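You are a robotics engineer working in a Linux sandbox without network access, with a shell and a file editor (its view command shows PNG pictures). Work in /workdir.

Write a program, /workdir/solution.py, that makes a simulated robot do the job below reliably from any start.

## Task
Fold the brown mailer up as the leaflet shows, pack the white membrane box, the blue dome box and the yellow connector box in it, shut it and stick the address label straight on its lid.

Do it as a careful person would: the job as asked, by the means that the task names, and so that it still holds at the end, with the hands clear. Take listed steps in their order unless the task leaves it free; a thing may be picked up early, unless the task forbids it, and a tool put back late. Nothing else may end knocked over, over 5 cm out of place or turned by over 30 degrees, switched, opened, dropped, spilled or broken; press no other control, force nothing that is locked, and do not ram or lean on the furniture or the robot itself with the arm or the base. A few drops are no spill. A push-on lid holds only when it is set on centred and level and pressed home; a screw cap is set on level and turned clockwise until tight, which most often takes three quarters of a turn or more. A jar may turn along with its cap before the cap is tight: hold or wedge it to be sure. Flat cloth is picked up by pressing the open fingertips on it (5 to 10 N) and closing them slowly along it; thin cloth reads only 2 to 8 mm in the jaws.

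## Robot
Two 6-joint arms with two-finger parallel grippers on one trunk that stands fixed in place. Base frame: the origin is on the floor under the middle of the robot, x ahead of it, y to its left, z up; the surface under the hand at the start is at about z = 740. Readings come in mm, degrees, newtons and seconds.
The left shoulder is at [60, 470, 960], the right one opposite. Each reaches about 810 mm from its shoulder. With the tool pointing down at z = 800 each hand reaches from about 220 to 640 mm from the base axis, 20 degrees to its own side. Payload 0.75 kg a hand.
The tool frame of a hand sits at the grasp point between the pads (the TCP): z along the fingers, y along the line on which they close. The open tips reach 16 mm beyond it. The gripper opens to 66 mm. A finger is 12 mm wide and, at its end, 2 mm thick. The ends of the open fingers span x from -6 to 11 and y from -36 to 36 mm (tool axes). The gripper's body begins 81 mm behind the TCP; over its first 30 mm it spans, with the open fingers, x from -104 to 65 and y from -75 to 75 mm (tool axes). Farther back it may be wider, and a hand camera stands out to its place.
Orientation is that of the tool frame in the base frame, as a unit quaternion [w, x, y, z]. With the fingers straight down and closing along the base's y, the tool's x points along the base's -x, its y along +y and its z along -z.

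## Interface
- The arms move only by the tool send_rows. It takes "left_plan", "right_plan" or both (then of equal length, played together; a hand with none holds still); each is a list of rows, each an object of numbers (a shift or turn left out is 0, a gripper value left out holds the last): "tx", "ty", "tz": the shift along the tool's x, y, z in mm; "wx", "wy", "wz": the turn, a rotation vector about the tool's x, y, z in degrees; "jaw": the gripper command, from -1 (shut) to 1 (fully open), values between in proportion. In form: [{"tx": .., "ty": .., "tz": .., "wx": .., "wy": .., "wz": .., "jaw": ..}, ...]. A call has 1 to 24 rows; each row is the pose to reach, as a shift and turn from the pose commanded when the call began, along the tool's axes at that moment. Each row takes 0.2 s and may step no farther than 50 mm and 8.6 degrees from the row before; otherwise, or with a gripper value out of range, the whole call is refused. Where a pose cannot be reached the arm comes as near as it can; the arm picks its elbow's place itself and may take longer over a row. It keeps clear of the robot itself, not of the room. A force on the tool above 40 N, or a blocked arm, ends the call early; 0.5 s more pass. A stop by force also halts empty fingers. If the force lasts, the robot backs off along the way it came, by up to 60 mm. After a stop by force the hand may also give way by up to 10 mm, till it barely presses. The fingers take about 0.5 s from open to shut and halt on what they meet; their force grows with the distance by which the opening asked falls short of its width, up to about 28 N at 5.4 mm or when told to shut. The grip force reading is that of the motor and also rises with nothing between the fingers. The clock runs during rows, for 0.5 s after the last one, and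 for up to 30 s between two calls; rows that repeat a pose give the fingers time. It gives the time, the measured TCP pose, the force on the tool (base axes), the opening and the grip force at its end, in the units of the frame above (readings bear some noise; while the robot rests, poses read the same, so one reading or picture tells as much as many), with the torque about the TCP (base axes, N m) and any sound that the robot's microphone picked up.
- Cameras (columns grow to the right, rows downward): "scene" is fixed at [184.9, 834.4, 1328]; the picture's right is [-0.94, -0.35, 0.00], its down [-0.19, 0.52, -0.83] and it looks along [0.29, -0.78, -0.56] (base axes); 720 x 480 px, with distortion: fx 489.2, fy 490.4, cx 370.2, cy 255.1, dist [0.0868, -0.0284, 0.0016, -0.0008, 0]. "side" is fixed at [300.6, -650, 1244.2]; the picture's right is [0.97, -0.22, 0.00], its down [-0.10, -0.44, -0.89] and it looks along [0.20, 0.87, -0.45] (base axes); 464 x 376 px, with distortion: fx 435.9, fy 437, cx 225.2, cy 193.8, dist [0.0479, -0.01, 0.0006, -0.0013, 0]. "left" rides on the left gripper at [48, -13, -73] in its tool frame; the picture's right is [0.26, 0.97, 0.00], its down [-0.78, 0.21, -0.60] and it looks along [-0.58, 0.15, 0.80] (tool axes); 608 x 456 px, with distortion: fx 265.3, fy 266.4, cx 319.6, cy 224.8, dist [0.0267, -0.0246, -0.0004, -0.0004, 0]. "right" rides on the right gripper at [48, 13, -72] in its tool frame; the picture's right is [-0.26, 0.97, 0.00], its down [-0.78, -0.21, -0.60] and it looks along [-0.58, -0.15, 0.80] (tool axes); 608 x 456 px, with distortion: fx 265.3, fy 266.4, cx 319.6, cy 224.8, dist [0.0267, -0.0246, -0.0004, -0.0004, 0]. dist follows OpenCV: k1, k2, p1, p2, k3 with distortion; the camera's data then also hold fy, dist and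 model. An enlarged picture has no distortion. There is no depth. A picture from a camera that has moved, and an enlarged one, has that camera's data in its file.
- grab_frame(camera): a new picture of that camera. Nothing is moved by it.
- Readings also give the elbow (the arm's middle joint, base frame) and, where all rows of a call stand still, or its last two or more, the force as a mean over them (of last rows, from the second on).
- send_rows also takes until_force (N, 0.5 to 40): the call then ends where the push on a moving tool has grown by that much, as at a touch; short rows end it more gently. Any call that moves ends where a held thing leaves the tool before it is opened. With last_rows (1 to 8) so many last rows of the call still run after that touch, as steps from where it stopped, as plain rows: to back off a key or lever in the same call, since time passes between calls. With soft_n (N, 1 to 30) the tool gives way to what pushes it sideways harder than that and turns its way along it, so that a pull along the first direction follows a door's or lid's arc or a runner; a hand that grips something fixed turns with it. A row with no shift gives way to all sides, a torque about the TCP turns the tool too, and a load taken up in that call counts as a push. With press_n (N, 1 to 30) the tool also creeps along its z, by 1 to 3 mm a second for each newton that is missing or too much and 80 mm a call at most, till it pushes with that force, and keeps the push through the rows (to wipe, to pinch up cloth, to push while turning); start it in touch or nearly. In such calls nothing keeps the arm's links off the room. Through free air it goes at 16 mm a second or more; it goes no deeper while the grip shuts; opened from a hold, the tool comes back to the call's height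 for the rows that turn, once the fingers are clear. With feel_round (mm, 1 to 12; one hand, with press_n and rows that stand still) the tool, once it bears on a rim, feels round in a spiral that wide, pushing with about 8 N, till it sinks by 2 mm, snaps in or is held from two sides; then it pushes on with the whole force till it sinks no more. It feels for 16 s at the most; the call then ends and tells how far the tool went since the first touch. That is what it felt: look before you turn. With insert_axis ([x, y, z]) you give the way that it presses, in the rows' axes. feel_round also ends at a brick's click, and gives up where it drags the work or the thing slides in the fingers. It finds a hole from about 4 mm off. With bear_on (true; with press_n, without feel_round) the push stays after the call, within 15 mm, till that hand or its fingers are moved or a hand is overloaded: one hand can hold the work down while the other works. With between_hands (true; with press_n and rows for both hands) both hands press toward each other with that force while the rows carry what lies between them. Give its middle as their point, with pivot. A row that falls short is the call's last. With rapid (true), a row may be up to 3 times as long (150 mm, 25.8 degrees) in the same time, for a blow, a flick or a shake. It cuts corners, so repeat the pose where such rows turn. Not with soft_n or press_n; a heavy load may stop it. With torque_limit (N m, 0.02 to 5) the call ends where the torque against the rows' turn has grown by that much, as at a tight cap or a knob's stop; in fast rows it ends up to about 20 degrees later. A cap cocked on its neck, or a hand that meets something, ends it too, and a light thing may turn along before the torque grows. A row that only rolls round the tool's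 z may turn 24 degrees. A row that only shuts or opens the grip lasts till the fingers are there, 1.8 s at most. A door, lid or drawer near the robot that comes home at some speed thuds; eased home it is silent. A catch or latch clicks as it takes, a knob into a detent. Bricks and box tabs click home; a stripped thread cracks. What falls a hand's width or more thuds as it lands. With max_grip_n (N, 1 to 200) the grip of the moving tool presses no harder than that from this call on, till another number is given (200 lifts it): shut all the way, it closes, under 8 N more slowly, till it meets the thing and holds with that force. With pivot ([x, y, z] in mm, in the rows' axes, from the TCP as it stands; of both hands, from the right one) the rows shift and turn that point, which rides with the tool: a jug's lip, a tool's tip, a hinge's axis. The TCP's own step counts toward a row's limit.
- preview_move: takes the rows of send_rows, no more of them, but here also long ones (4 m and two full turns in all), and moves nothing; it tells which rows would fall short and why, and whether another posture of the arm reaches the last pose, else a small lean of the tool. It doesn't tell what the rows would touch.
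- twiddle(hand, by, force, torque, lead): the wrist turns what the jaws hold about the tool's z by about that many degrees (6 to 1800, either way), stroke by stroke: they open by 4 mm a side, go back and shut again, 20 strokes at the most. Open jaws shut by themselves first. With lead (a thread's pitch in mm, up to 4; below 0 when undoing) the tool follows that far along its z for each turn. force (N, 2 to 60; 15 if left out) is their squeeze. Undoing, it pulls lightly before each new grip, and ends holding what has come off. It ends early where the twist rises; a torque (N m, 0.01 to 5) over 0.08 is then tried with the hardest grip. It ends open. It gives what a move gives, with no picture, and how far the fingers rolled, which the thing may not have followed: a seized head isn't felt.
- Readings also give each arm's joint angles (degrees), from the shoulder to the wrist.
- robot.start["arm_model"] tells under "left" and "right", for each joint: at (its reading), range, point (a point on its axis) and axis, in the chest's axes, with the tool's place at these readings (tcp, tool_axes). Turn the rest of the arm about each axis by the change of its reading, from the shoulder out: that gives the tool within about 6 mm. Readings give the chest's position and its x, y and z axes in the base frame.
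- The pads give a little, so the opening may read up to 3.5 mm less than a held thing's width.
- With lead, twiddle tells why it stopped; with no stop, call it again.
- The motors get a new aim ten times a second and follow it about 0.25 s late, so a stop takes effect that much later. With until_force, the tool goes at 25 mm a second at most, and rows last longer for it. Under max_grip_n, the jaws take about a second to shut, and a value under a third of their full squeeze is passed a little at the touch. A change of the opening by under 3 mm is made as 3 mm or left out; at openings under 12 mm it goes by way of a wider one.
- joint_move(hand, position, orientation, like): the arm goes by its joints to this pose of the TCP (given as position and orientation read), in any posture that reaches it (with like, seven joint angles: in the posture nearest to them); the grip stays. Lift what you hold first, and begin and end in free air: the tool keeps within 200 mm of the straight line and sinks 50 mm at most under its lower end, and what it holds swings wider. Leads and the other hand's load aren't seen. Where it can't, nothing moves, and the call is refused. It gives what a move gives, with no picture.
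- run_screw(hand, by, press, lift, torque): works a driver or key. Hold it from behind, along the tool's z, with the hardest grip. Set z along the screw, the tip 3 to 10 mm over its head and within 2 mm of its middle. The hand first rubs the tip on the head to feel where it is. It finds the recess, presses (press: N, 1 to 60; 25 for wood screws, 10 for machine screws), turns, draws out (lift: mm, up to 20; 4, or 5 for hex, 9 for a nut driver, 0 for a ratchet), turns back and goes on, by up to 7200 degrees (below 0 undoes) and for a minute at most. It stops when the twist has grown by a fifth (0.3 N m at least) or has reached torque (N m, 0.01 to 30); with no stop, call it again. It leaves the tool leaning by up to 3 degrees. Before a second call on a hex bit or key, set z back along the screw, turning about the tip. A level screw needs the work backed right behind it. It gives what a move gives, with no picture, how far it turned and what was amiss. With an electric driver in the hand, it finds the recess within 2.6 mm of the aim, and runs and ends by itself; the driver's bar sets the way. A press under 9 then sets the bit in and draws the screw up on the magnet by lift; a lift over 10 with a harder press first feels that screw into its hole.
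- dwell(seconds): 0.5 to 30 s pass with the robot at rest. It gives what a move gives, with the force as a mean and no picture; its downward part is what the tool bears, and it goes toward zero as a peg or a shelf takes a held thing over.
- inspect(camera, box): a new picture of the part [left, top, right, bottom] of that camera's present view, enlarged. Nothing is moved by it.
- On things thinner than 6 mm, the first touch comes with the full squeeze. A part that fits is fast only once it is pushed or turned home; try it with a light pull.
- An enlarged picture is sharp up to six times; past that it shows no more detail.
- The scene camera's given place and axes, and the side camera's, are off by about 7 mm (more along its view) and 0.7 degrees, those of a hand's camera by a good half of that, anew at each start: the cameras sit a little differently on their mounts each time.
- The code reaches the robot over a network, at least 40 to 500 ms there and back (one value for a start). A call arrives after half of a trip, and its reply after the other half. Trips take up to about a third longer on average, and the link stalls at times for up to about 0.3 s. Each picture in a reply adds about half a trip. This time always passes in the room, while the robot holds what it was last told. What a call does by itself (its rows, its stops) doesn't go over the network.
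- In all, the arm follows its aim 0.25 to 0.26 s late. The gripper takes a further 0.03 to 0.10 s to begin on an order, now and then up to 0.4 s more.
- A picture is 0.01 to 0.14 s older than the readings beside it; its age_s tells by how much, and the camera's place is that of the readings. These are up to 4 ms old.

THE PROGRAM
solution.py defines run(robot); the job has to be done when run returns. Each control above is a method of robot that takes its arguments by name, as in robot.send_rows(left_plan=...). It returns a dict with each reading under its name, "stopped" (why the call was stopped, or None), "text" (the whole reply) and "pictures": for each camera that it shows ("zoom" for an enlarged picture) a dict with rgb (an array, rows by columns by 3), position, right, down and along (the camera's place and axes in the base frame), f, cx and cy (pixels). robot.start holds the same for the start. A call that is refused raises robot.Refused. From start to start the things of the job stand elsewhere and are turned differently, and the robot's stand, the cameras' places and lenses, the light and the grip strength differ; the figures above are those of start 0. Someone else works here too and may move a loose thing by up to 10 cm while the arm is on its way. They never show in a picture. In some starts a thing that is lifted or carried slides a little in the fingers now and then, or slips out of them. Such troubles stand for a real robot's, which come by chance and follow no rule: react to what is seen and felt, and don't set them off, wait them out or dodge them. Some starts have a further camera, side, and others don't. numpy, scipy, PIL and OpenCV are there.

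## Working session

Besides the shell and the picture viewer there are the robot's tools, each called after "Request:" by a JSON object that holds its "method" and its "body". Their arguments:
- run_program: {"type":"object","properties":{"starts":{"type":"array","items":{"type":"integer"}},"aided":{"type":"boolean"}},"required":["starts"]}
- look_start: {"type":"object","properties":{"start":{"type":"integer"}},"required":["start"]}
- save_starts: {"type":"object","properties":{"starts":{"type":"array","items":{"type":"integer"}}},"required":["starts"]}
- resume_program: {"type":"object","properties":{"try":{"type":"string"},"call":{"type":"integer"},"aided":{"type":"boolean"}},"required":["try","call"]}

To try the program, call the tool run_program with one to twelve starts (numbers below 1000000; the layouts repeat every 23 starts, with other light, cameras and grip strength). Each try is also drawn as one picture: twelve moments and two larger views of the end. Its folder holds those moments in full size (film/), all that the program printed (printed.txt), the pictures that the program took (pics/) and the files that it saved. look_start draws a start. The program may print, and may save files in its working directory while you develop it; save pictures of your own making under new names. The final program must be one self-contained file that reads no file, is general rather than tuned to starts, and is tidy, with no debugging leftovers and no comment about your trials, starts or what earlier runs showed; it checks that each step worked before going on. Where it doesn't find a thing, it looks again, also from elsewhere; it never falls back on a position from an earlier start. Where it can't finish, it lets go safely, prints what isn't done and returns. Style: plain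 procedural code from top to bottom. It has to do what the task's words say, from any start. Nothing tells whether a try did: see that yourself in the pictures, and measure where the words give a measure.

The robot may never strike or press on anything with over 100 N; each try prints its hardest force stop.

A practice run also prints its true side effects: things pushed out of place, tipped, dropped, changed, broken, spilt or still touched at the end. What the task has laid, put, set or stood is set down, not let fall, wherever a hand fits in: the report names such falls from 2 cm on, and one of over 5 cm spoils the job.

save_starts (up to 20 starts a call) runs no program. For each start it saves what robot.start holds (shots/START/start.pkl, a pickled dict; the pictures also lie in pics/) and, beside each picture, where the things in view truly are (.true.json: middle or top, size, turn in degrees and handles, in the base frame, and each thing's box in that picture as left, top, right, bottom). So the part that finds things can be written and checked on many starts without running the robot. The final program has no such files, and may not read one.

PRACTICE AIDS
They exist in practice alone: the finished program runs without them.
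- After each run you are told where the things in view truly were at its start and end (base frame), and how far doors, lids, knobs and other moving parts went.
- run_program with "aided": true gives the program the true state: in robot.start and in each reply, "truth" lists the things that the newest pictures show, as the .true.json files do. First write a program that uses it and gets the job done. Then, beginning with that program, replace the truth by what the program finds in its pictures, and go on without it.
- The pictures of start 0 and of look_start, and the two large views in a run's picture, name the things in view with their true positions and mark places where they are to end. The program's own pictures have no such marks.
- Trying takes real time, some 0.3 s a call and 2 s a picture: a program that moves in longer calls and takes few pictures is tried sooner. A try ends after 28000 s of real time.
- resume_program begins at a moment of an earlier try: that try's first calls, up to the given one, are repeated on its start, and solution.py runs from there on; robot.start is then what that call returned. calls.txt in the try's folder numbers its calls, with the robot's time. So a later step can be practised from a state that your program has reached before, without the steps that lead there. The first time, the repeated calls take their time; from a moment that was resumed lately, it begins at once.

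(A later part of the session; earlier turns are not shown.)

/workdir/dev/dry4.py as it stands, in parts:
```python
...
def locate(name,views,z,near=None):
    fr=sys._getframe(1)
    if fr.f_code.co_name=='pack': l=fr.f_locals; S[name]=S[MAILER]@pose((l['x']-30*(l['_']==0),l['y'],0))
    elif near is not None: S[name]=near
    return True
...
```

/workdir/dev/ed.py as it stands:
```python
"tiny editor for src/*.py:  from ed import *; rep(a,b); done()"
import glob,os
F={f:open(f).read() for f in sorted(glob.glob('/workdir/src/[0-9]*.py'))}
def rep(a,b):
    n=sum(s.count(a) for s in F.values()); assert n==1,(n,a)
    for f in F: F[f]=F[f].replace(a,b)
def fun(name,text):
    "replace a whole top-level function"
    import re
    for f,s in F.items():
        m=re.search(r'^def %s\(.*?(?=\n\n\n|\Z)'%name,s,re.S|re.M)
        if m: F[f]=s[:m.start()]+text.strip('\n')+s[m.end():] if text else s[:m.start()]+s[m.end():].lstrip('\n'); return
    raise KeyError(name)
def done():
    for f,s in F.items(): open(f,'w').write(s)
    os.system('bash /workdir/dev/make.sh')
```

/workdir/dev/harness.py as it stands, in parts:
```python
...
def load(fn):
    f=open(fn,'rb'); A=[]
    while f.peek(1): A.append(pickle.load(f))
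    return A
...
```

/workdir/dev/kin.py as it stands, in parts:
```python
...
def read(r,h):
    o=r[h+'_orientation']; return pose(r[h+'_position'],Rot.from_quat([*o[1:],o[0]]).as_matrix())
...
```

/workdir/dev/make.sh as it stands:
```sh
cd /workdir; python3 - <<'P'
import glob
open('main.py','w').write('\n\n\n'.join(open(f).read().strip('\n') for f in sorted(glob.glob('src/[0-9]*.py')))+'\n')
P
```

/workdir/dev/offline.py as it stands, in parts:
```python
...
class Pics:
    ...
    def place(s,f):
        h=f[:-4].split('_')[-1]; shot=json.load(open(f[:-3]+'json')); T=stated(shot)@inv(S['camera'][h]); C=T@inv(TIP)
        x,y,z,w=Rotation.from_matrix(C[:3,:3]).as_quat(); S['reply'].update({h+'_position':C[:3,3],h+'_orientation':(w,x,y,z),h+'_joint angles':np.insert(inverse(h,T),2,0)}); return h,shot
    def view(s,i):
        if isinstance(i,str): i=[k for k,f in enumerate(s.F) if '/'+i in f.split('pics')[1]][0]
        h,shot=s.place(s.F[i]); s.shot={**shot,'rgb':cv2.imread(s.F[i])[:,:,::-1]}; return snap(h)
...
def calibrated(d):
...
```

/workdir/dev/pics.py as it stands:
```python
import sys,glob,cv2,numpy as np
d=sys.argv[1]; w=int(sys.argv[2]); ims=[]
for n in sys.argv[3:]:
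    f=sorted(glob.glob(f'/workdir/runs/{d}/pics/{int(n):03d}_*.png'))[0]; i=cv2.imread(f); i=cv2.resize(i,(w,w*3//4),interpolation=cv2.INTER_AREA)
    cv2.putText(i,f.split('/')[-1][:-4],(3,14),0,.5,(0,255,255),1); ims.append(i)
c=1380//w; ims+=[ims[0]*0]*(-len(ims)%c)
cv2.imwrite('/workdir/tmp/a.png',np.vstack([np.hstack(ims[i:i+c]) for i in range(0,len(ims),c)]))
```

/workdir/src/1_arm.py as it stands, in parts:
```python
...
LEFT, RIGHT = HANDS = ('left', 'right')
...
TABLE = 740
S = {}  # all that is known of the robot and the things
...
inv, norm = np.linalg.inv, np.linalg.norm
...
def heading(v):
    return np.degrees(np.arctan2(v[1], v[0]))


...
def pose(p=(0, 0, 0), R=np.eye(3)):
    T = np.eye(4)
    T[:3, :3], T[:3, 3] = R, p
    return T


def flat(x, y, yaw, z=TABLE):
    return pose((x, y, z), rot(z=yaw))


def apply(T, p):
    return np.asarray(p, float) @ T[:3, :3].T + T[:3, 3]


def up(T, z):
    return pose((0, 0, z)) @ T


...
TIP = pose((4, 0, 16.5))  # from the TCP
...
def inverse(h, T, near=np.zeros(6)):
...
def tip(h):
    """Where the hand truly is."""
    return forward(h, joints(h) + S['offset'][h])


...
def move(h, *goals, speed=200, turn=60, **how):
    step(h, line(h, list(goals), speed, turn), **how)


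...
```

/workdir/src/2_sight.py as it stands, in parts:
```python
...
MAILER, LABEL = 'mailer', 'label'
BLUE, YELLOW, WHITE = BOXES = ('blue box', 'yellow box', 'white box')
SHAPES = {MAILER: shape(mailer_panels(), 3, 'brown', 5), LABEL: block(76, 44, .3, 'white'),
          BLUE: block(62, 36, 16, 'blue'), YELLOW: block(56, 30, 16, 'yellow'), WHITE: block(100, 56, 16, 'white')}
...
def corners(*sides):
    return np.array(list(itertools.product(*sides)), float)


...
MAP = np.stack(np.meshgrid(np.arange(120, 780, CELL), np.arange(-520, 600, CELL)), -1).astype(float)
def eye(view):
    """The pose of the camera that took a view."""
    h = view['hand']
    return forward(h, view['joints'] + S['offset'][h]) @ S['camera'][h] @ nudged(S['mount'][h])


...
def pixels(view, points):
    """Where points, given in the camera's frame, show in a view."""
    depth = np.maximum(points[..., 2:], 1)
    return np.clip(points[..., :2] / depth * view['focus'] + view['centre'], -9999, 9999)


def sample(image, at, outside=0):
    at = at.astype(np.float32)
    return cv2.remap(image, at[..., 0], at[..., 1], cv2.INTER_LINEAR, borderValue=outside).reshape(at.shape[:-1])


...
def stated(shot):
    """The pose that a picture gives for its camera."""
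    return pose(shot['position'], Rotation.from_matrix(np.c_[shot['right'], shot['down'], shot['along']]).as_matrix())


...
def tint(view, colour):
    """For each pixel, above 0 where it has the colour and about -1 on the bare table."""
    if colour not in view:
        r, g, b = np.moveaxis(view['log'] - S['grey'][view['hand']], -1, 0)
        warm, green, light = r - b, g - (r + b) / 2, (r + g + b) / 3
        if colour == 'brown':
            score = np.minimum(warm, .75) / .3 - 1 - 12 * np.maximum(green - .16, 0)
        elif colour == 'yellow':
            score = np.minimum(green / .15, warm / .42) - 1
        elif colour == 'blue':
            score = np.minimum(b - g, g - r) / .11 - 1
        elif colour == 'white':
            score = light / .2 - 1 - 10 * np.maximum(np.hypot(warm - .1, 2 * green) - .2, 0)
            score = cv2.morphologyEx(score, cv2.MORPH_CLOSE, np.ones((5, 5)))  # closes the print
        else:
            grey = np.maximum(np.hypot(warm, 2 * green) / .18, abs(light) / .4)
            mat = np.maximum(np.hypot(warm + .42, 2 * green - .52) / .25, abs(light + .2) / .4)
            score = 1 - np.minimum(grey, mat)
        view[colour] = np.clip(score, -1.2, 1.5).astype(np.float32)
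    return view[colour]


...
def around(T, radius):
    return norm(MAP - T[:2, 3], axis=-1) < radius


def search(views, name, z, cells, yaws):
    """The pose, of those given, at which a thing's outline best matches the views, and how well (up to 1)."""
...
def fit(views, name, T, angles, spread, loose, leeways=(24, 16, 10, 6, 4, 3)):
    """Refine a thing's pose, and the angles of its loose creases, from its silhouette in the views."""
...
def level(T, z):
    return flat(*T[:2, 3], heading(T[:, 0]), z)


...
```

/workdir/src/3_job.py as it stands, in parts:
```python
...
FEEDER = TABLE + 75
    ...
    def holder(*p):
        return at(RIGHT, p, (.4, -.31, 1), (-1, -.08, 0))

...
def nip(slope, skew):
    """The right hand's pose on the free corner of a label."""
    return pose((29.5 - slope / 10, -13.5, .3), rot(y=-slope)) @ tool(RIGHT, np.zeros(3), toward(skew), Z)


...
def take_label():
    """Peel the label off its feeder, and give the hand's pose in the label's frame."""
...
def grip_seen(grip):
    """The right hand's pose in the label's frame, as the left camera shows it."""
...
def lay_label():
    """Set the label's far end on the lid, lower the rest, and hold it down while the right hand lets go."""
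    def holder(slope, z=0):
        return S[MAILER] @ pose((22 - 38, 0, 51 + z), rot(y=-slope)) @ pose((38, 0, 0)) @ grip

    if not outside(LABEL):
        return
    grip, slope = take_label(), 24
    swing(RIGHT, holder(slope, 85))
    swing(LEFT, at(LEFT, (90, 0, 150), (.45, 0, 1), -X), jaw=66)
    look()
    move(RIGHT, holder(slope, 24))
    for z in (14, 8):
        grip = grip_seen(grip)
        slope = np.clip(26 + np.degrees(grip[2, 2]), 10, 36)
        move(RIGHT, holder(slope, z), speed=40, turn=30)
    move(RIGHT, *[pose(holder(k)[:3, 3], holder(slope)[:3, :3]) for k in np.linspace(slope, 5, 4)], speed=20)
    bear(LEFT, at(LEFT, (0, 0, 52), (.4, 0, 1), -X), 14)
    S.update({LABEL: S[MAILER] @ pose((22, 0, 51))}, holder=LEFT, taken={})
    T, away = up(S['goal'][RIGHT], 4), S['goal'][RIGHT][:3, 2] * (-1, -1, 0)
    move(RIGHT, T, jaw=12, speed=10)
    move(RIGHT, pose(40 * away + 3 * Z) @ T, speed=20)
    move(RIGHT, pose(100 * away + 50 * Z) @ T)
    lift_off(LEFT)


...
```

Request:
{"method": "save_starts", "body": {"starts": [106,114,115,105,107,108,109,110,111,112,113]}}

```text
shots/106: start.pkl, pics/000_scene.true.json, pics/000_right.true.json, pics/000_left.true.json, pics/000_side.true.json
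shots/114: start.pkl, pics/000_scene.true.json, pics/000_right.true.json, pics/000_left.true.json, pics/000_side.true.json
shots/115: start.pkl, pics/000_scene.true.json, pics/000_right.true.json, pics/000_left.true.json, pics/000_side.true.json
shots/105: start.pkl, pics/000_scene.true.json, pics/000_right.true.json, pics/000_left.true.json, pics/000_side.true.json
shots/107: start.pkl, pics/000_scene.true.json, pics/000_right.true.json, pics/000_left.true.json, pics/000_side.true.json
shots/108: start.pkl, pics/000_scene.true.json, pics/000_right.true.json, pics/000_left.true.json, pics/000_side.true.json
shots/109: start.pkl, pics/000_scene.true.json, pics/000_right.true.json, pics/000_left.true.json, pics/000_side.true.json
shots/110: start.pkl, pics/000_scene.true.json, pics/000_right.true.json, pics/000_left.true.json, pics/000_side.true.json
shots/111: start.pkl, pics/000_scene.true.json, pics/000_right.true.json, pics/000_left.true.json, pics/000_side.true.json
shots/112: start.pkl, pics/000_scene.true.json, pics/000_right.true.json, pics/000_left.true.json, pics/000_side.true.json
shots/113: start.pkl, pics/000_scene.true.json, pics/000_right.true.json, pics/000_left.true.json, pics/000_side.true.json
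```

```bash
cd /workdir; cat > tmp/o106.py <<'E'
from offline import *
import time
t=time.time()
P=calibrated('126_start106'); print(time.time()-t)
tr=json.load(open('/workdir/shots/106/pics/000_scene.true.json'))
print(str(tr)[:2500])
def loc(name,views,z,near=None):
    cells = MAP[..., 1] < -60 if name == LABEL else ~around(S[LABEL], 100)
    T, score = search(views, name, z, cells if near is None else around(near, 130), range(-180, 0, 4))
    found = fit(views, name, T, {}, (10, 10, .5, .3, .3, 8), {}, (10, 6, 4, 3))
    print(name,T[:2,3],round(score,2),round(found['share'],2),found['hits'],found['pose'][:2,3].round())
    S[name]=level(found['pose'],z)
loc(LABEL,P.V,FEEDER)
for n in BOXES: loc(n,P.V,TABLE)
b=S[BLUE]
for k in ('054','062','080','088','090','099'):
    v=P.view(k+'_'); print(k)
    for n in BOXES: loc(n,[v],TABLE)
V=[P.view(k+'_') for k in ('067','068','072','073','076','077')]
print('survey')
for n in BOXES: loc(n,V,TABLE)
E
cat > tmp/o114.py <<'E'
from offline import *
P=calibrated('126_start114')
print([f.split('/')[-1] for f in P.F[-22:]])
print(open('/workdir/runs/126_start114/calls.txt').read().split('\n')[700:722])
E
(timeout 60 dev/py /workdir/tmp/o106.py > tmp/o106.txt 2>&1 &  timeout 60 dev/py /workdir/tmp/o114.py > tmp/o114.txt 2>&1; wait); cat tmp/o106.txt tmp/o114.txt; python3 dev/pics.py 126_start106 345 54 62 67 72 76 77 80 88 90 99 101 102; cp tmp/a.png tmp/b.png; python3 dev/pics.py 126_start114 690 716 718
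```

```text
3.093784809112549
{'time_s': 0.0, 'things': [{'name': 'brown mailer', 'centre': [382.0, 21.0, 741.0], 'size': [186.0, 97.0, 3.0], 'yaw': -98.0, 'tilt': 0, 'foot_top_z': [740.0, 743.0], 'box': [373, 265, 463, 357]}, {'name': 'white membrane box', 'centre': [571.0, 288.0, 748.0], 'size': [100.0, 56.0, 16.0], 'yaw': 22.0, 'tilt': 0, 'foot_top_z': [740.0, 756.0], 'box': [209, 395, 290, 448]}, {'name': 'brown mailer inside', 'top': [386.0, 20.0, 743.0], 'size': [142.0, 70.0], 'yaw': -98.0}, {'name': 'blue dome box', 'centre': [337.0, 240.0, 748.0], 'size': [62.0, 36.0, 16.0], 'yaw': 162.0, 'tilt': 0, 'foot_top_z': [740.0, 756.0], 'box': [403, 400, 457, 449]}, {'name': 'yellow connector box', 'centre': [430.0, 267.0, 748.0], 'size': [56.0, 30.0, 16.0], 'yaw': 77.0, 'tilt': 0, 'foot_top_z': [740.0, 756.0], 'box': [337, 404, 376, 452]}, {'name': 'address label', 'centre': [390.0, -335.0, 815.0], 'size': [76.0, 44.0, 0.0], 'yaw': -106.0, 'tilt': 0, 'foot_top_z': [815.0, 816.0], 'box': [427, 148, 462, 171]}, {'name': 'brown mailer right outer wall', 'centre': [367.0, -96.0, 741.0], 'moves': 'turns', 'axis': [-0.99, 0.13, 0.0], 'pivot': [370.0, -72.0, 741.0], 'now': -0.0, 'shut_open': [90.0, 0.0], 'box': [409, 248, 469, 279]}, {'name': 'brown mailer right wall top', 'centre': [363.0, -124.0, 741.0], 'moves': 'turns', 'axis': [-0.99, 0.13, 0.0], 'pivot': [363.0, -120.0, 741.0], 'now': 0.0, 'shut_open': [90.0, 0.0], 'box': [418, 248, 468, 261]}, {'name': 'brown mailer right inner wall', 'centre': [359.0, -151.0, 741.0], 'handles': [[357.0, -167.0, 741.0]], 'moves': 'turns', 'axis': [-0.99, 0.13, 0.0], 'pivot': [362.0, -127.0, 741.0], 'now': 0.0, 'shut_open': [90.0, 0.0], 'box': [419, 233, 471, 258]}, {'name': 'brown mailer right front ear', 'centre': [297.0, -79.0, 741.0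], 'handles': [[298.0, -95.0, 741.0]], 'moves': 'turns', 'axis': [-0.99, 0.13, 0.0], 'pivot': [297.0, -58.0, 741.0], 'now': -0.0, 'shut_open': [90.0, 0.0], 'box': [463, 265, 490, 286]}, {'name': 'brown mailer right back ear', 'centre': [438.0, -98.0, 741.0], 'handles': [[433.0, -114.0, 741.0]], 'moves': 'turns', 'axis': [-0.99, 0.13, 0.0], 'pivot': [443.0, -78.0, 741.0], 'now': 0.0, 'shut_open': [90.0, 0.0], 'box': [385, 248, 413, 266]}, {'name': 'brown mailer left inner wall', 'centre': [406.0, 192.0, 741.0], 'handles': [[408.0, 208.0, 741.0]], 'moves': 'turns', 'axis': [0.99, -0.13, 0.0], 'pivot': [402.0, 169.0, 741.0], 'now': 0.0, 'shut_open': [90.0, 0.0], 'box': [352, 366, 422, 411]}, {'name': 'brown mailer front wal
label [ 384.0 -340.0] 0.7 0.95 297 [ 383.0 -339.0]
blue box [480.0 588.0] 0.38 0.49 39 [485.0 598.0]
yellow box [428.0 260.0] 0.77 0.88 473 [430.0 264.0]
white box [568.0 280.0] 0.66 0.98 416 [569.0 281.0]
054
blue box [ 260.0 -328.0] 0.39 0.39 31 [ 250.0 -377.0]
yellow box [432.0 268.0] 0.85 0.78 54 [431.0 264.0]
white box [572.0 284.0] 0.43 0.97 29 [571.0 286.0]
062
blue box [ 260.0 -332.0] 0.39 0.3 24 [ 250.0 -379.0]
yellow box [512.0 204.0] 0.26 0.0 0 [512.0 204.0]
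white box [568.0 284.0] 0.43 0.93 27 [568.0 285.0]
080
blue box [ 160.0 -336.0] 0.39 0.6 39 [ 163.0 -325.0]
yellow box [452.0 348.0] 0.84 0.86 59 [452.0 348.0]
white box [568.0 292.0] 0.35 0.82 23 [571.0 285.0]
088
blue box [632.0 496.0] 0.28 0.0 0 [632.0 496.0]
yellow box [584.0 400.0] 0.82 0.86 59 [589.0 400.0]
white box [616.0 308.0] 0.3 0.5 20 [616.0 305.0]
090
blue box [576.0 380.0] 0.27 0.0 0 [576.0 380.0]
yellow box [632.0 224.0] 0.26 0.0 0 [632.0 224.0]
white box [572.0 284.0] 0.68 0.99 102 [571.0 286.0]
099
blue box [540.0 584.0] 0.42 0.2 13 [539.0 584.0]
yellow box [588.0 404.0] 0.7 0.58 32 [588.0 402.0]
white box [584.0 472.0] 0.59 0.97 116 [587.0 470.0]
survey
blue box [480.0 588.0] 0.41 0.58 39 [485.0 599.0]
yellow box [448.0 348.0] 0.79 0.9 137 [453.0 349.0]
white box [572.0 284.0] 0.71 0.99 179 [572.0 282.0]
['673_left.png', '674_right.png', '697_left.png', '698_right.png', '701_right.png', '713_left.png', '714_right.png', '716_left.png', '718_left.png', '741_left.png', '742_right.png', '743_left.png', '756_left.png', '757_right.png', '770_left.png', '771_right.png', '772_left.png', '785_left.png', '786_right.png', '799_left.png', '800_right.png', '801_left.png']
['701 962.8 s send_rows', '702 964.1 s send_rows', '703 965.2 s send_rows', '704 966.4 s send_rows', '705 967.5 s send_rows', '706 968.6 s send_rows', '707 969.9 s send_rows', '708 971.0 s send_rows', '709 972.1 s send_rows', '710 973.3 s send_rows', '711 975.3 s send_rows', '712 975.5 s grab_frame', '713 975.8 s grab_frame', '714 976.5 s grab_frame', '715 977.6 s send_rows', '716 978.9 s send_rows', '717 980.2 s send_rows', '718 981.5 s send_rows', '719 983.2 s send_rows', '720 984.1 s send_rows', '721 985.4 s send_rows', '722 986.8 s send_rows']
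```

View /workdir/tmp/b.png

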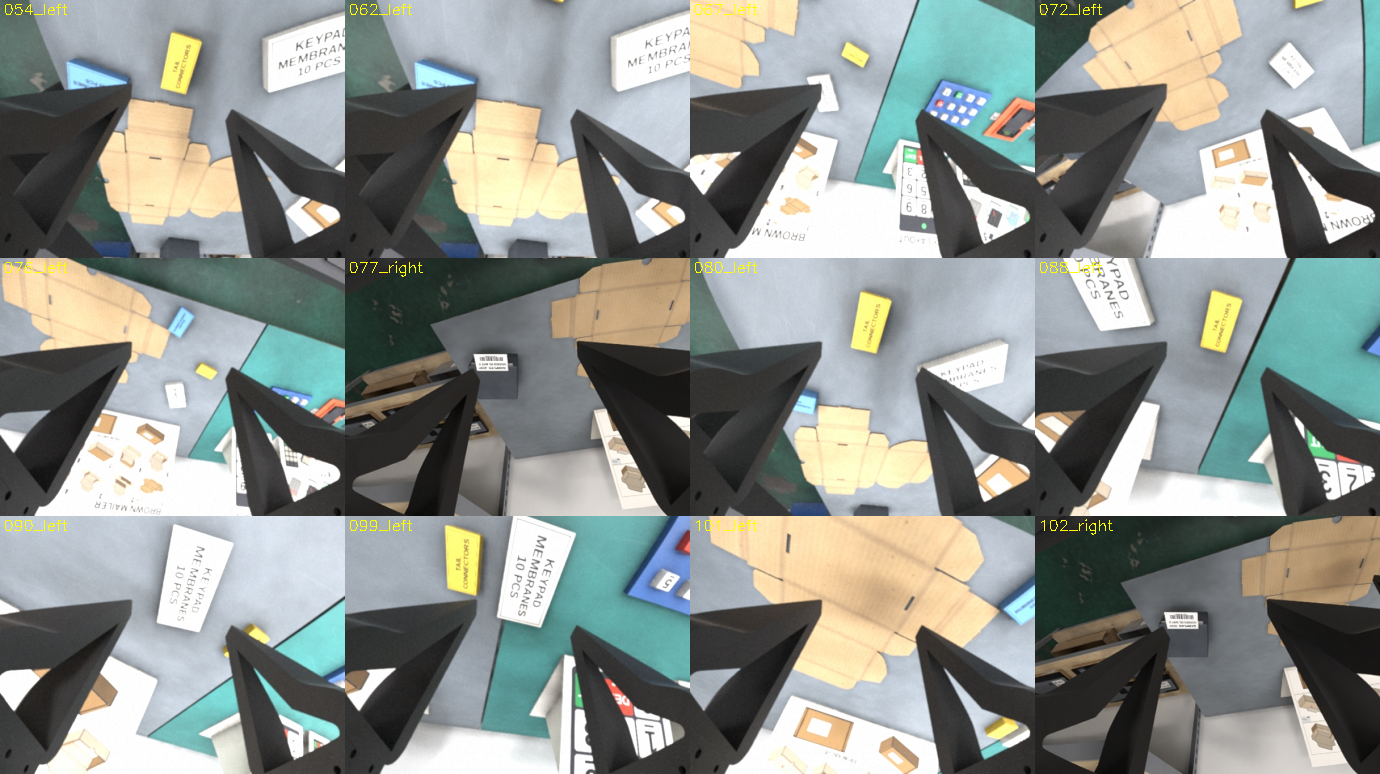

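View /workdir/tmp/a.png

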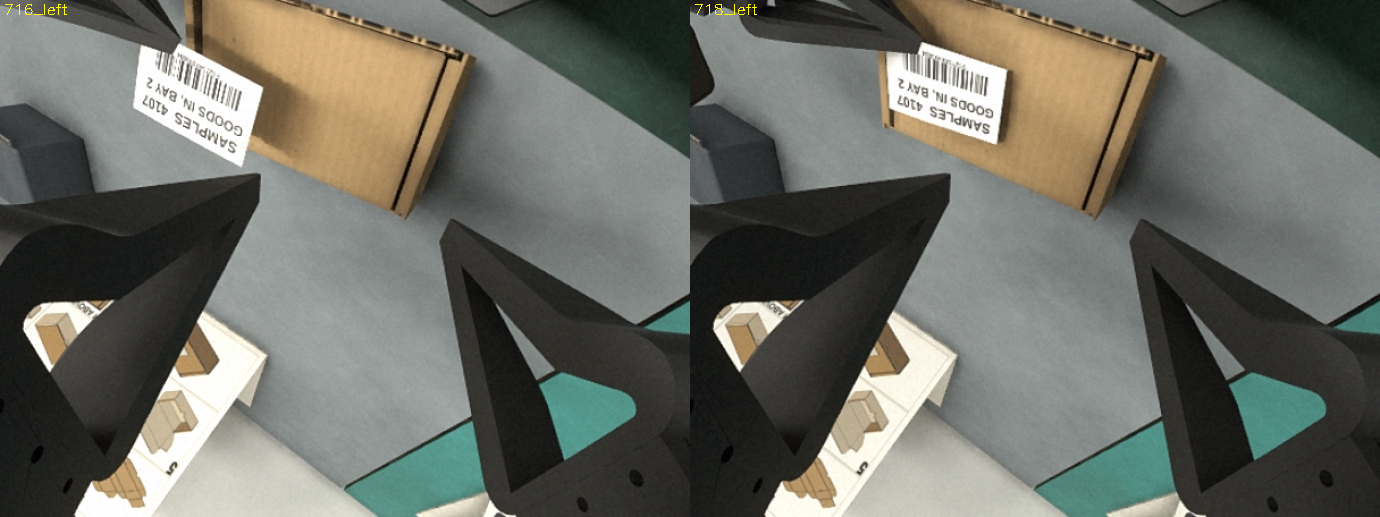

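```bash
cd /workdir; cat > tmp/o106.py <<'E'
from offline import *
for st in (106,114,105,107,108,109):
    P=calibrated('126_start%d'%st)
    tr={t['name']:t for t in json.load(open('/workdir/shots/%d/pics/000_scene.true.json'%st))['things']}
    c=tr['blue dome box']; T=flat(*c['centre'][:2],c['yaw'],756)
    def col(pts,V):
        out=[]
        for v in V:
            at=pixels(v,apply(inv(eye(v)),pts))[None]
            if sample(v['hidden'],at,1).any(): continue
            r,g,b=[np.median(sample((v['log'][...,k]-S['grey'][v['hand']][k]).astype(np.float32).copy(),at)) for k in range(3)]
            out.append('%s(%.2f %.2f %.2f)'%(v['hand'][0],b-g,g-r,(r+g+b)/3))
        return ' '.join(out[:9])
    print(st,'box',col(apply(T,corners((-24,0,24),(-11,11),(0,))),P.V),flush=True)
    print('  mat',col(corners((400,410,420),(500,510),(740,)),P.V[:6]))
    if st==106: print('  pad',col(corners((470,480,490,500),(585,595,605),(756,)),P.V[:6]))
    print('  tab',col(corners((560,570),(150,160),(740,)),P.V[:6]),flush=True)
E
cat > tmp/o114.py <<'E'
from offline import *
P=calibrated('126_start114')
P.place([f for f in P.F if '/714_' in f][0]); S['reply']['right_position']=np.array(S['reply']['right_position'])-(0,0,61)
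h,shot=P.place([f for f in P.F if '/714_' in f][0]); T=up(stated(shot)@inv(S['camera'][h]),-61); C=T@inv(TIP)
x,y,z,w=Rotation.from_matrix(C[:3,:3]).as_quat(); S['reply'].update({h+'_position':C[:3,3],h+'_orientation':(w,x,y,z),h+'_joint angles':np.insert(inverse(h,T),2,0)})
view=P.view('716_')
print(tip(RIGHT).round(2))
for skew in (-15,-30,8):
  grip=pose(-2.5 * X) @ nip(0, skew); L=tip(RIGHT)@inv(grip); print(skew,'prior',L[:3,3].round(),Rotation.from_matrix(L[:3,:3]).as_euler('ZYX',True).round())
  for shift in corners((0, -14, 14), (0, -12, 12), (0,)):
    f=fit([view], LABEL, L @ pose(shift), {}, (8, 8, 2, 4, 6, 15), {}, (30, 20, 12, 6, 4, 3))
    D=inv(L)@f['pose']; print(' ',shift,round(f['share'],2),f['hits'],D[:3,3].round(),Rotation.from_matrix(D[:3,:3]).as_rotvec(True).round(),(inv(f['pose'])@tip(RIGHT))[:3,3].round())
E
(timeout 40 dev/py /workdir/tmp/o106.py > tmp/o106.txt 2>&1 &  timeout 40 dev/py /workdir/tmp/o114.py > tmp/o114.txt 2>&1; wait); cat tmp/o106.txt tmp/o114.txt; 
python3 - <<'E'
import glob,cv2,numpy as np
ims=[]
for st in (114,105,107,108,109,110):
    F=sorted(glob.glob(f'/workdir/runs/126_start{st}/pics/*.png'))
    n=[int(f.split('/')[-1].split('_')[0]) for f in F]
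    ks=[k for k in range(len(F)-4) if n[k]>600 and 'right' in F[k] and 'left' in F[k+1] and 'left' in F[k+2] and n[k+1]-n[k]==2 and n[k+2]-n[k+1]==2]
    if not ks: continue
    k=ks[0]
    for f in F[k-1:k+3]:
        i=cv2.imread(f)[:300,:400]; i=cv2.resize(i,(345,259)); cv2.putText(i,f'{st} '+f.split('/')[-1],(3,250),0,.5,(0,255,255),1); ims.append(i)
ims=ims[:16]
cv2.imwrite('/workdir/tmp/a.png',np.vstack([np.hstack(ims[i:i+4]) for i in range(0,len(ims),4)]))
E
```

```text
106 box l(0.06 0.28 0.08) l(0.04 0.22 0.10) r(0.18 0.21 0.28)
  mat l(-0.06 0.42 -0.11) l(-0.05 0.48 -0.11)
  pad l(0.29 0.17 -0.19)
  tab l(-0.00 -0.00 -0.07) l(0.00 0.00 0.00)
114 box l(0.22 0.31 0.18) l(0.22 0.28 0.23) l(0.23 0.30 0.24) l(0.22 0.32 0.18) r(0.20 0.23 0.12) r(0.22 0.28 0.05) r(0.20 0.23 0.11) r(0.19 0.19 0.13)
  mat l(-0.05 0.43 -0.12)
  tab l(-0.01 -0.02 -0.16) l(-0.00 -0.01 -0.05)
105 box l(0.22 0.27 0.15) l(0.23 0.29 0.17) l(0.22 0.27 0.14) r(0.21 0.28 0.21) r(0.20 0.24 0.26) r(0.22 0.27 0.16)
  mat l(-0.00 -0.00 -0.03)
  tab l(-0.15 -0.10 0.03) l(-0.17 -0.13 0.10)
107 box l(0.22 0.28 0.22) l(0.22 0.29 0.19) r(0.21 0.26 0.33)
  mat l(-0.06 0.43 -0.06)
  tab l(-0.29 -0.21 0.09) l(-0.28 -0.20 0.20)
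108 box l(0.21 0.29 0.31) l(0.21 0.29 0.22) l(0.19 0.21 0.18) r(0.22 0.26 0.18) r(0.18 0.21 0.24) r(0.21 0.26 0.35)
  mat l(-0.06 0.43 -0.07)
  tab l(-0.00 -0.00 0.02) r(0.00 0.00 0.11) l(-0.01 0.00 0.08)
109 box l(0.22 0.28 0.25) l(0.15 0.27 0.42) r(0.21 0.25 0.06)
  mat l(-0.06 0.44 -0.08)
  tab l(-0.01 -0.02 0.03) r(-0.01 -0.01 -0.19) l(-0.02 -0.01 0.06)
[[ -0.9  -0.1   0.3 365.0]
 [  0.3   0.4   0.9  58.1]
 [ -0.2   0.9  -0.4 839.6]
 [  0.0   0.0   0.0   1.0]]
-15 prior [381.0  82.0 830.0] [-95.0 -23.0   6.0]
  [0.0 0.0 0.0] 0.98 53 [15.0  2.0  6.0] [10.0 20.0  7.0] [ 11.0 -18.0   1.0]
  [  0.0 -12.0   0.0] 0.98 53 [15.0  2.0  6.0] [ 9.0 20.0  7.0] [ 11.0 -18.0   1.0]
  [ 0.0 12.0  0.0] 0.98 53 [15.0  3.0  6.0] [10.0 20.0  7.0] [ 11.0 -18.0   1.0]
  [-14.0   0.0   0.0] 0.25 18 [-20.0   1.0   3.0] [ 8.0 -7.0  2.0] [ 46.0 -17.0  -6.0]
  [-14.0 -12.0   0.0] 0.26 19 [-11.0   2.0   3.0] [ 9.0 -8.0  2.0] [ 37.0 -17.0  -6.0]
  [-14.0  12.0   0.0] 0.21 16 [-19.0   1.0   3.0] [  8.0 -10.0   1.0] [ 45.0 -17.0  -8.0]
  [14.0  0.0  0.0] 0.98 53 [15.0  3.0  6.0] [10.0 20.0  7.0] [ 11.0 -18.0   1.0]
  [ 14.0 -12.0   0.0] 0.98 53 [15.0  2.0  6.0] [ 9.0 20.0  7.0] [ 11.0 -18.0   1.0]
  [14.0 12.0  0.0] 0.98 53 [15.0  3.0  6.0] [10.0 20.0  7.0] [ 10.0 -18.0   2.0]
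-30 prior [374.0  85.0 828.0] [-79.0 -24.0  -0.0]
  [0.0 0.0 0.0] 0.98 53 [19.0  5.0  6.0] [12.0 19.0 -8.0] [ 11.0 -18.0   1.0]
  [  0.0 -12.0   0.0] 0.98 53 [19.0  5.0  6.0] [12.0 19.0 -8.0] [ 11.0 -18.0   1.0]
  [ 0.0 12.0  0.0] 0.98 53 [19.0  5.0  6.0] [12.0 19.0 -8.0] [ 11.0 -18.0   1.0]
  [-14.0   0.0   0.0] 0.21 16 [-17.0  13.0   3.0] [  7.0 -12.0 -14.0] [ 48.0 -16.0 -10.0]
  [-14.0 -12.0   0.0] 0.18 14 [-16.0  13.0   3.0] [  6.0 -11.0 -13.0] [ 46.0 -17.0  -9.0]
  [-14.0  12.0   0.0] 0.24 18 [-20.0  14.0   3.0] [  7.0  -9.0 -13.0] [ 52.0 -16.0  -7.0]
  [14.0  0.0  0.0] 0.98 53 [20.0  5.0  6.0] [12.0 19.0 -8.0] [ 11.0 -18.0   1.0]
  [ 14.0 -12.0   0.0] 0.98 53 [19.0  5.0  6.0] [12.0 19.0 -8.0] [ 11.0 -18.0   1.0]
  [14.0 12.0  0.0] 0.98 53 [20.0  5.0  6.0] [12.0 19.0 -8.0] [ 11.0 -18.0   1.0]
8 prior [389.0  75.0 834.0] [-119.0  -19.0   15.0]
  [0.0 0.0 0.0] 0.85 47 [10.0 -3.0  5.0] [ 6.0 22.0 29.0] [ 10.0 -18.0   2.0]
  [  0.0 -12.0   0.0] 0.93 51 [10.0 -3.0  6.0] [ 6.0 21.0 29.0] [ 11.0 -18.0   1.0]
  [ 0.0 12.0  0.0] 0.17 7 [-5.0 12.0 -0.0] [-3.0  4.0 -6.0] [ 35.0 -22.0   2.0]
  [-14.0   0.0   0.0] 0.13 6 [-11.0   9.0   0.0] [ -0.0   1.0 -25.0] [43.0 -4.0  1.0]
  [-14.0 -12.0   0.0] 0.47 27 [ 3.0 -6.0  4.0] [ 8.0  4.0 26.0] [ 18.0 -17.0  -0.0]
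  [-14.0  12.0   0.0] 0.2 8 [-5.0 10.0 -0.0] [-2.0  3.0 -7.0] [ 35.0 -19.0   1.0]
  [14.0  0.0  0.0] 0.84 46 [11.0 -3.0  5.0] [ 6.0 19.0 29.0] [  9.0 -18.0   1.0]
  [ 14.0 -12.0   0.0] 0.84 46 [10.0 -3.0  5.0] [ 6.0 21.0 29.0] [ 10.0 -18.0   2.0]
  [14.0 12.0  0.0] 0.84 46 [11.0 -2.0  4.0] [ 6.0 18.0 29.0] [  9.0 -18.0   1.0]
```

View /workdir/tmp/a.png

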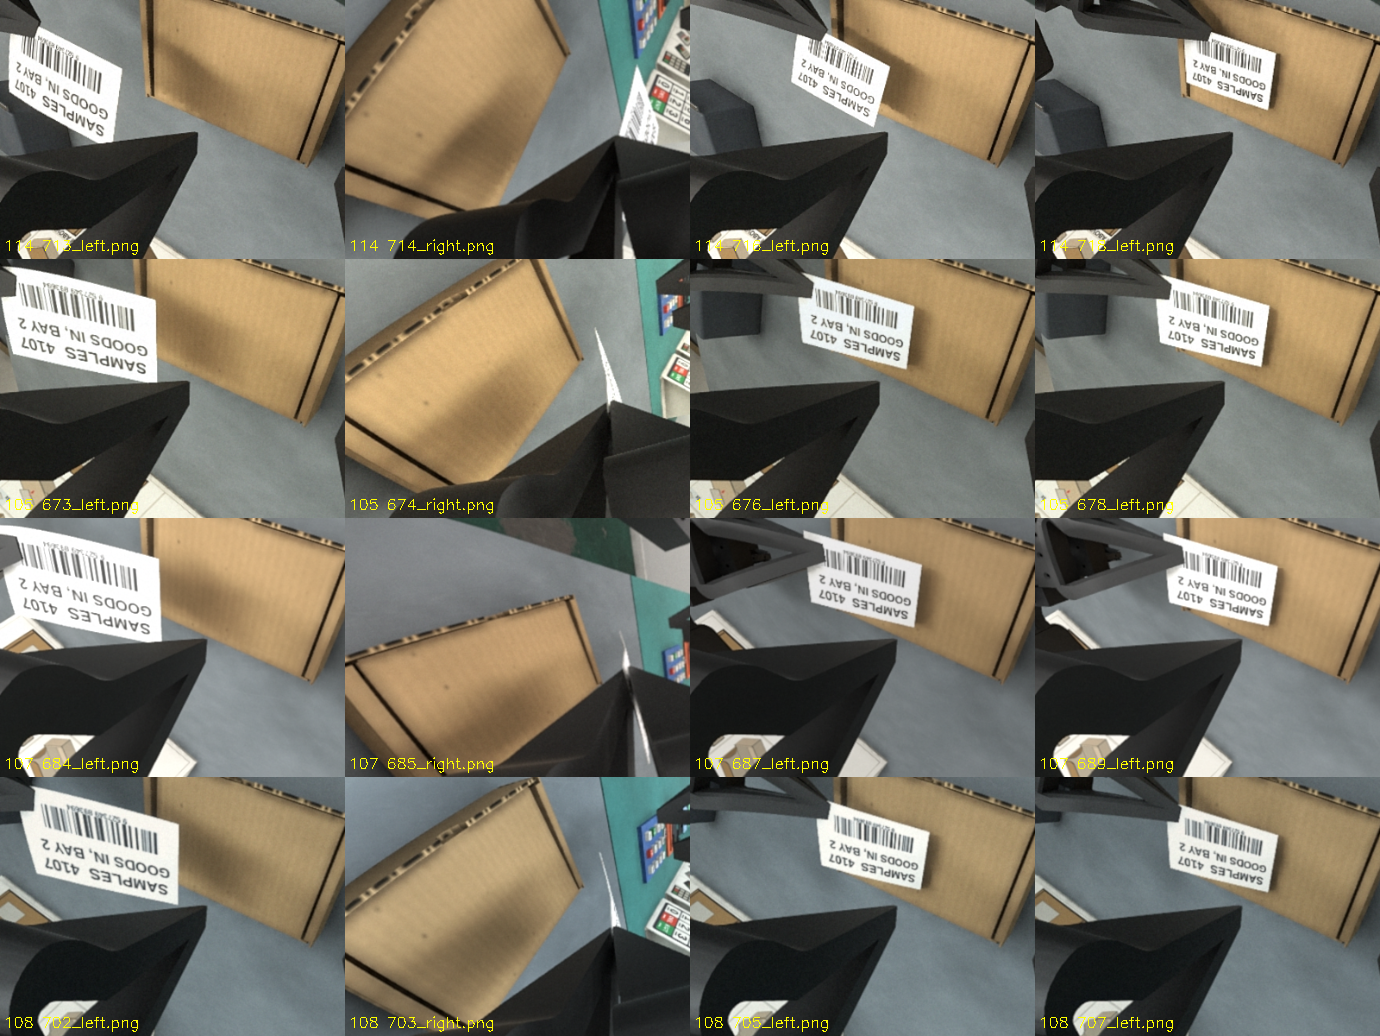

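```bash
cd /workdir; cat > tmp/e.py <<'E'
from ed import *
rep("""            score = np.minimum(b - g, g - r) / .11 - 1
""","""            clipped = np.clip((view['log'][..., 2] - 5.42) / .1, 0, 1)  # in bright light, blue is the first to saturate
            score = np.minimum(b - g + .17 * clipped, g - r) / .11 - 1
""")
rep("""    grip, slope = take_label(), 24
""","""    grip, slope, height = take_label(), 24, 24
""")
rep("""    move(RIGHT, holder(slope, 24))
    for z in (14, 8):
        grip = grip_seen(grip)
        slope = np.clip(26 + np.degrees(grip[2, 2]), 10, 36)
        move(RIGHT, holder(slope, z), speed=40, turn=30)
""","""    move(RIGHT, holder(slope, height))
    for _ in range(8):
        before, grip = grip, grip_seen(grip)
        slope = np.clip(26 + np.degrees(grip[2, 2]), 10, 36)
        rim = SHAPES[LABEL]['rim']
        shifted = norm(apply(grip @ inv(before), rim) - rim, axis=1).max() > 15
        height = 34 if shifted else max(height - 10, 8)  # large corrections are made well clear of the lid
        move(RIGHT, holder(slope, height), speed=40, turn=30)
        if height == 8:
            break
""")
done()
E
dev/py /workdir/tmp/e.py
cat > tmp/ob.py <<'E'
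from offline import *
for st in map(int,sys.argv[1:]):
    P=calibrated('126_start%d'%st)
    tr={t['name']:t for t in json.load(open('/workdir/shots/%d/pics/000_scene.true.json'%st))['things']}
    locate(LABEL,P.V,FEEDER)
    def loc(views,cells):
        T, score = search(views, BLUE, TABLE, cells, range(-180, 0, 4))
        found = fit(views, BLUE, T, {}, (10, 10, .5, .3, .3, 8), {}, (10, 6, 4, 3))
        return found['pose'],'%.2f %.2f %d %s %.0f'%(score,found['share'],found['hits'],found['pose'][:2,3].round(),heading(found['pose'][:,0]))
    T,a=loc(P.V,~around(S[LABEL],100)); _,b=loc(P.V[:6],~around(S[LABEL],100)); _,c=loc(P.V[:6],~around(S[LABEL],100)&~around(T,70))
    t=tr.get('blue dome box',{}); print(st,t.get('centre'),t.get('yaw'),'|',a,'|',b,'| next',c,flush=True)
E
(timeout 60 dev/py /workdir/tmp/ob.py 106 114 105 107 108 > tmp/o106.txt 2>&1 &  timeout 60 dev/py /workdir/tmp/ob.py 109 110 111 112 113 > tmp/o114.txt 2>&1; wait); cat tmp/o106.txt tmp/o114.txt; cat dev/py
python3 - <<'E'
import glob,cv2,numpy as np
ims=[]
for st,n in ((114,701),(115,718),(115,731),(115,732),(115,754),(115,790)):
    f=glob.glob(f'/workdir/runs/126_start{st}/pics/{n}_*.png')[0]
    i=cv2.resize(cv2.imread(f),(456,342)); cv2.putText(i,f'{st} '+f.split('/')[-1],(3,15),0,.5,(0,255,255),1); ims.append(i)
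cv2.imwrite('/workdir/tmp/a.png',np.vstack([np.hstack(ims[i:i+3]) for i in range(0,len(ims),3)]))
E
```

```text
106 [337.0, 240.0, 748.0] 162.0 | 0.66 0.82 203 [334.0 240.0] -19 | 0.87 0.95 75 [337.0 238.0] -19 | next 0.40 0.49 39 [485.0 598.0] 180
114 [551.0, 281.0, 748.0] 0.0 | 0.69 1.00 685 [553.0 278.0] 180 | 0.84 0.99 157 [552.0 277.0] 179 | next 0.39 0.77 33 [537.0 548.0] -0
105 [366.0, 352.0, 748.0] 9.0 | 0.67 0.98 749 [372.0 349.0] -171 | 0.88 0.99 118 [373.0 349.0] -171 | next 0.27 0.00 0 [552.0 544.0] -180
107 [304.0, 238.0, 748.0] -105.0 | 0.75 1.00 343 [303.0 237.0] -105 | 0.89 0.99 78 [303.0 236.0] -105 | next 0.38 0.49 39 [430.0 599.0] -180
108 [442.0, 331.0, 748.0] 90.0 | 0.71 1.00 609 [448.0 329.0] -91 | 0.80 0.99 177 [447.0 330.0] -91 | next 0.41 0.57 55 [437.0 551.0] 179
109 [291.0, 375.0, 748.0] -80.0 | 0.76 0.99 247 [289.0 378.0] -80 | 0.88 0.99 78 [291.0 377.0] -79 | next 0.40 0.49 39 [436.0 602.0] 0
110 [606.0, 303.0, 748.0] -61.0 | 0.60 0.99 468 [611.0 297.0] -62 | 0.77 1.00 202 [610.0 295.0] -61 | next 0.39 0.51 40 [438.0 595.0] 179
111 [531.0, 245.0, 748.0] -61.0 | 0.68 0.99 556 [535.0 247.0] -61 | 0.84 0.99 187 [536.0 246.0] -61 | next 0.41 0.51 78 [385.0 602.0] -180
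112 [343.0, 379.0, 748.0] -104.0 | 0.70 0.99 256 [339.0 381.0] -103 | 0.87 0.99 120 [339.0 380.0] -104 | next 0.24 0.00 0 [548.0 560.0] -180
113 [361.0, 384.0, 748.0] -18.0 | 0.67 0.99 284 [357.0 386.0] -17 | 0.83 0.99 136 [358.0 385.0] -17 | next 0.41 0.56 57 [426.0 602.0] -179
cd /workdir/dev; PYTHONPATH=/workdir/dev:$PYTHONPATH python3 "$@"
```

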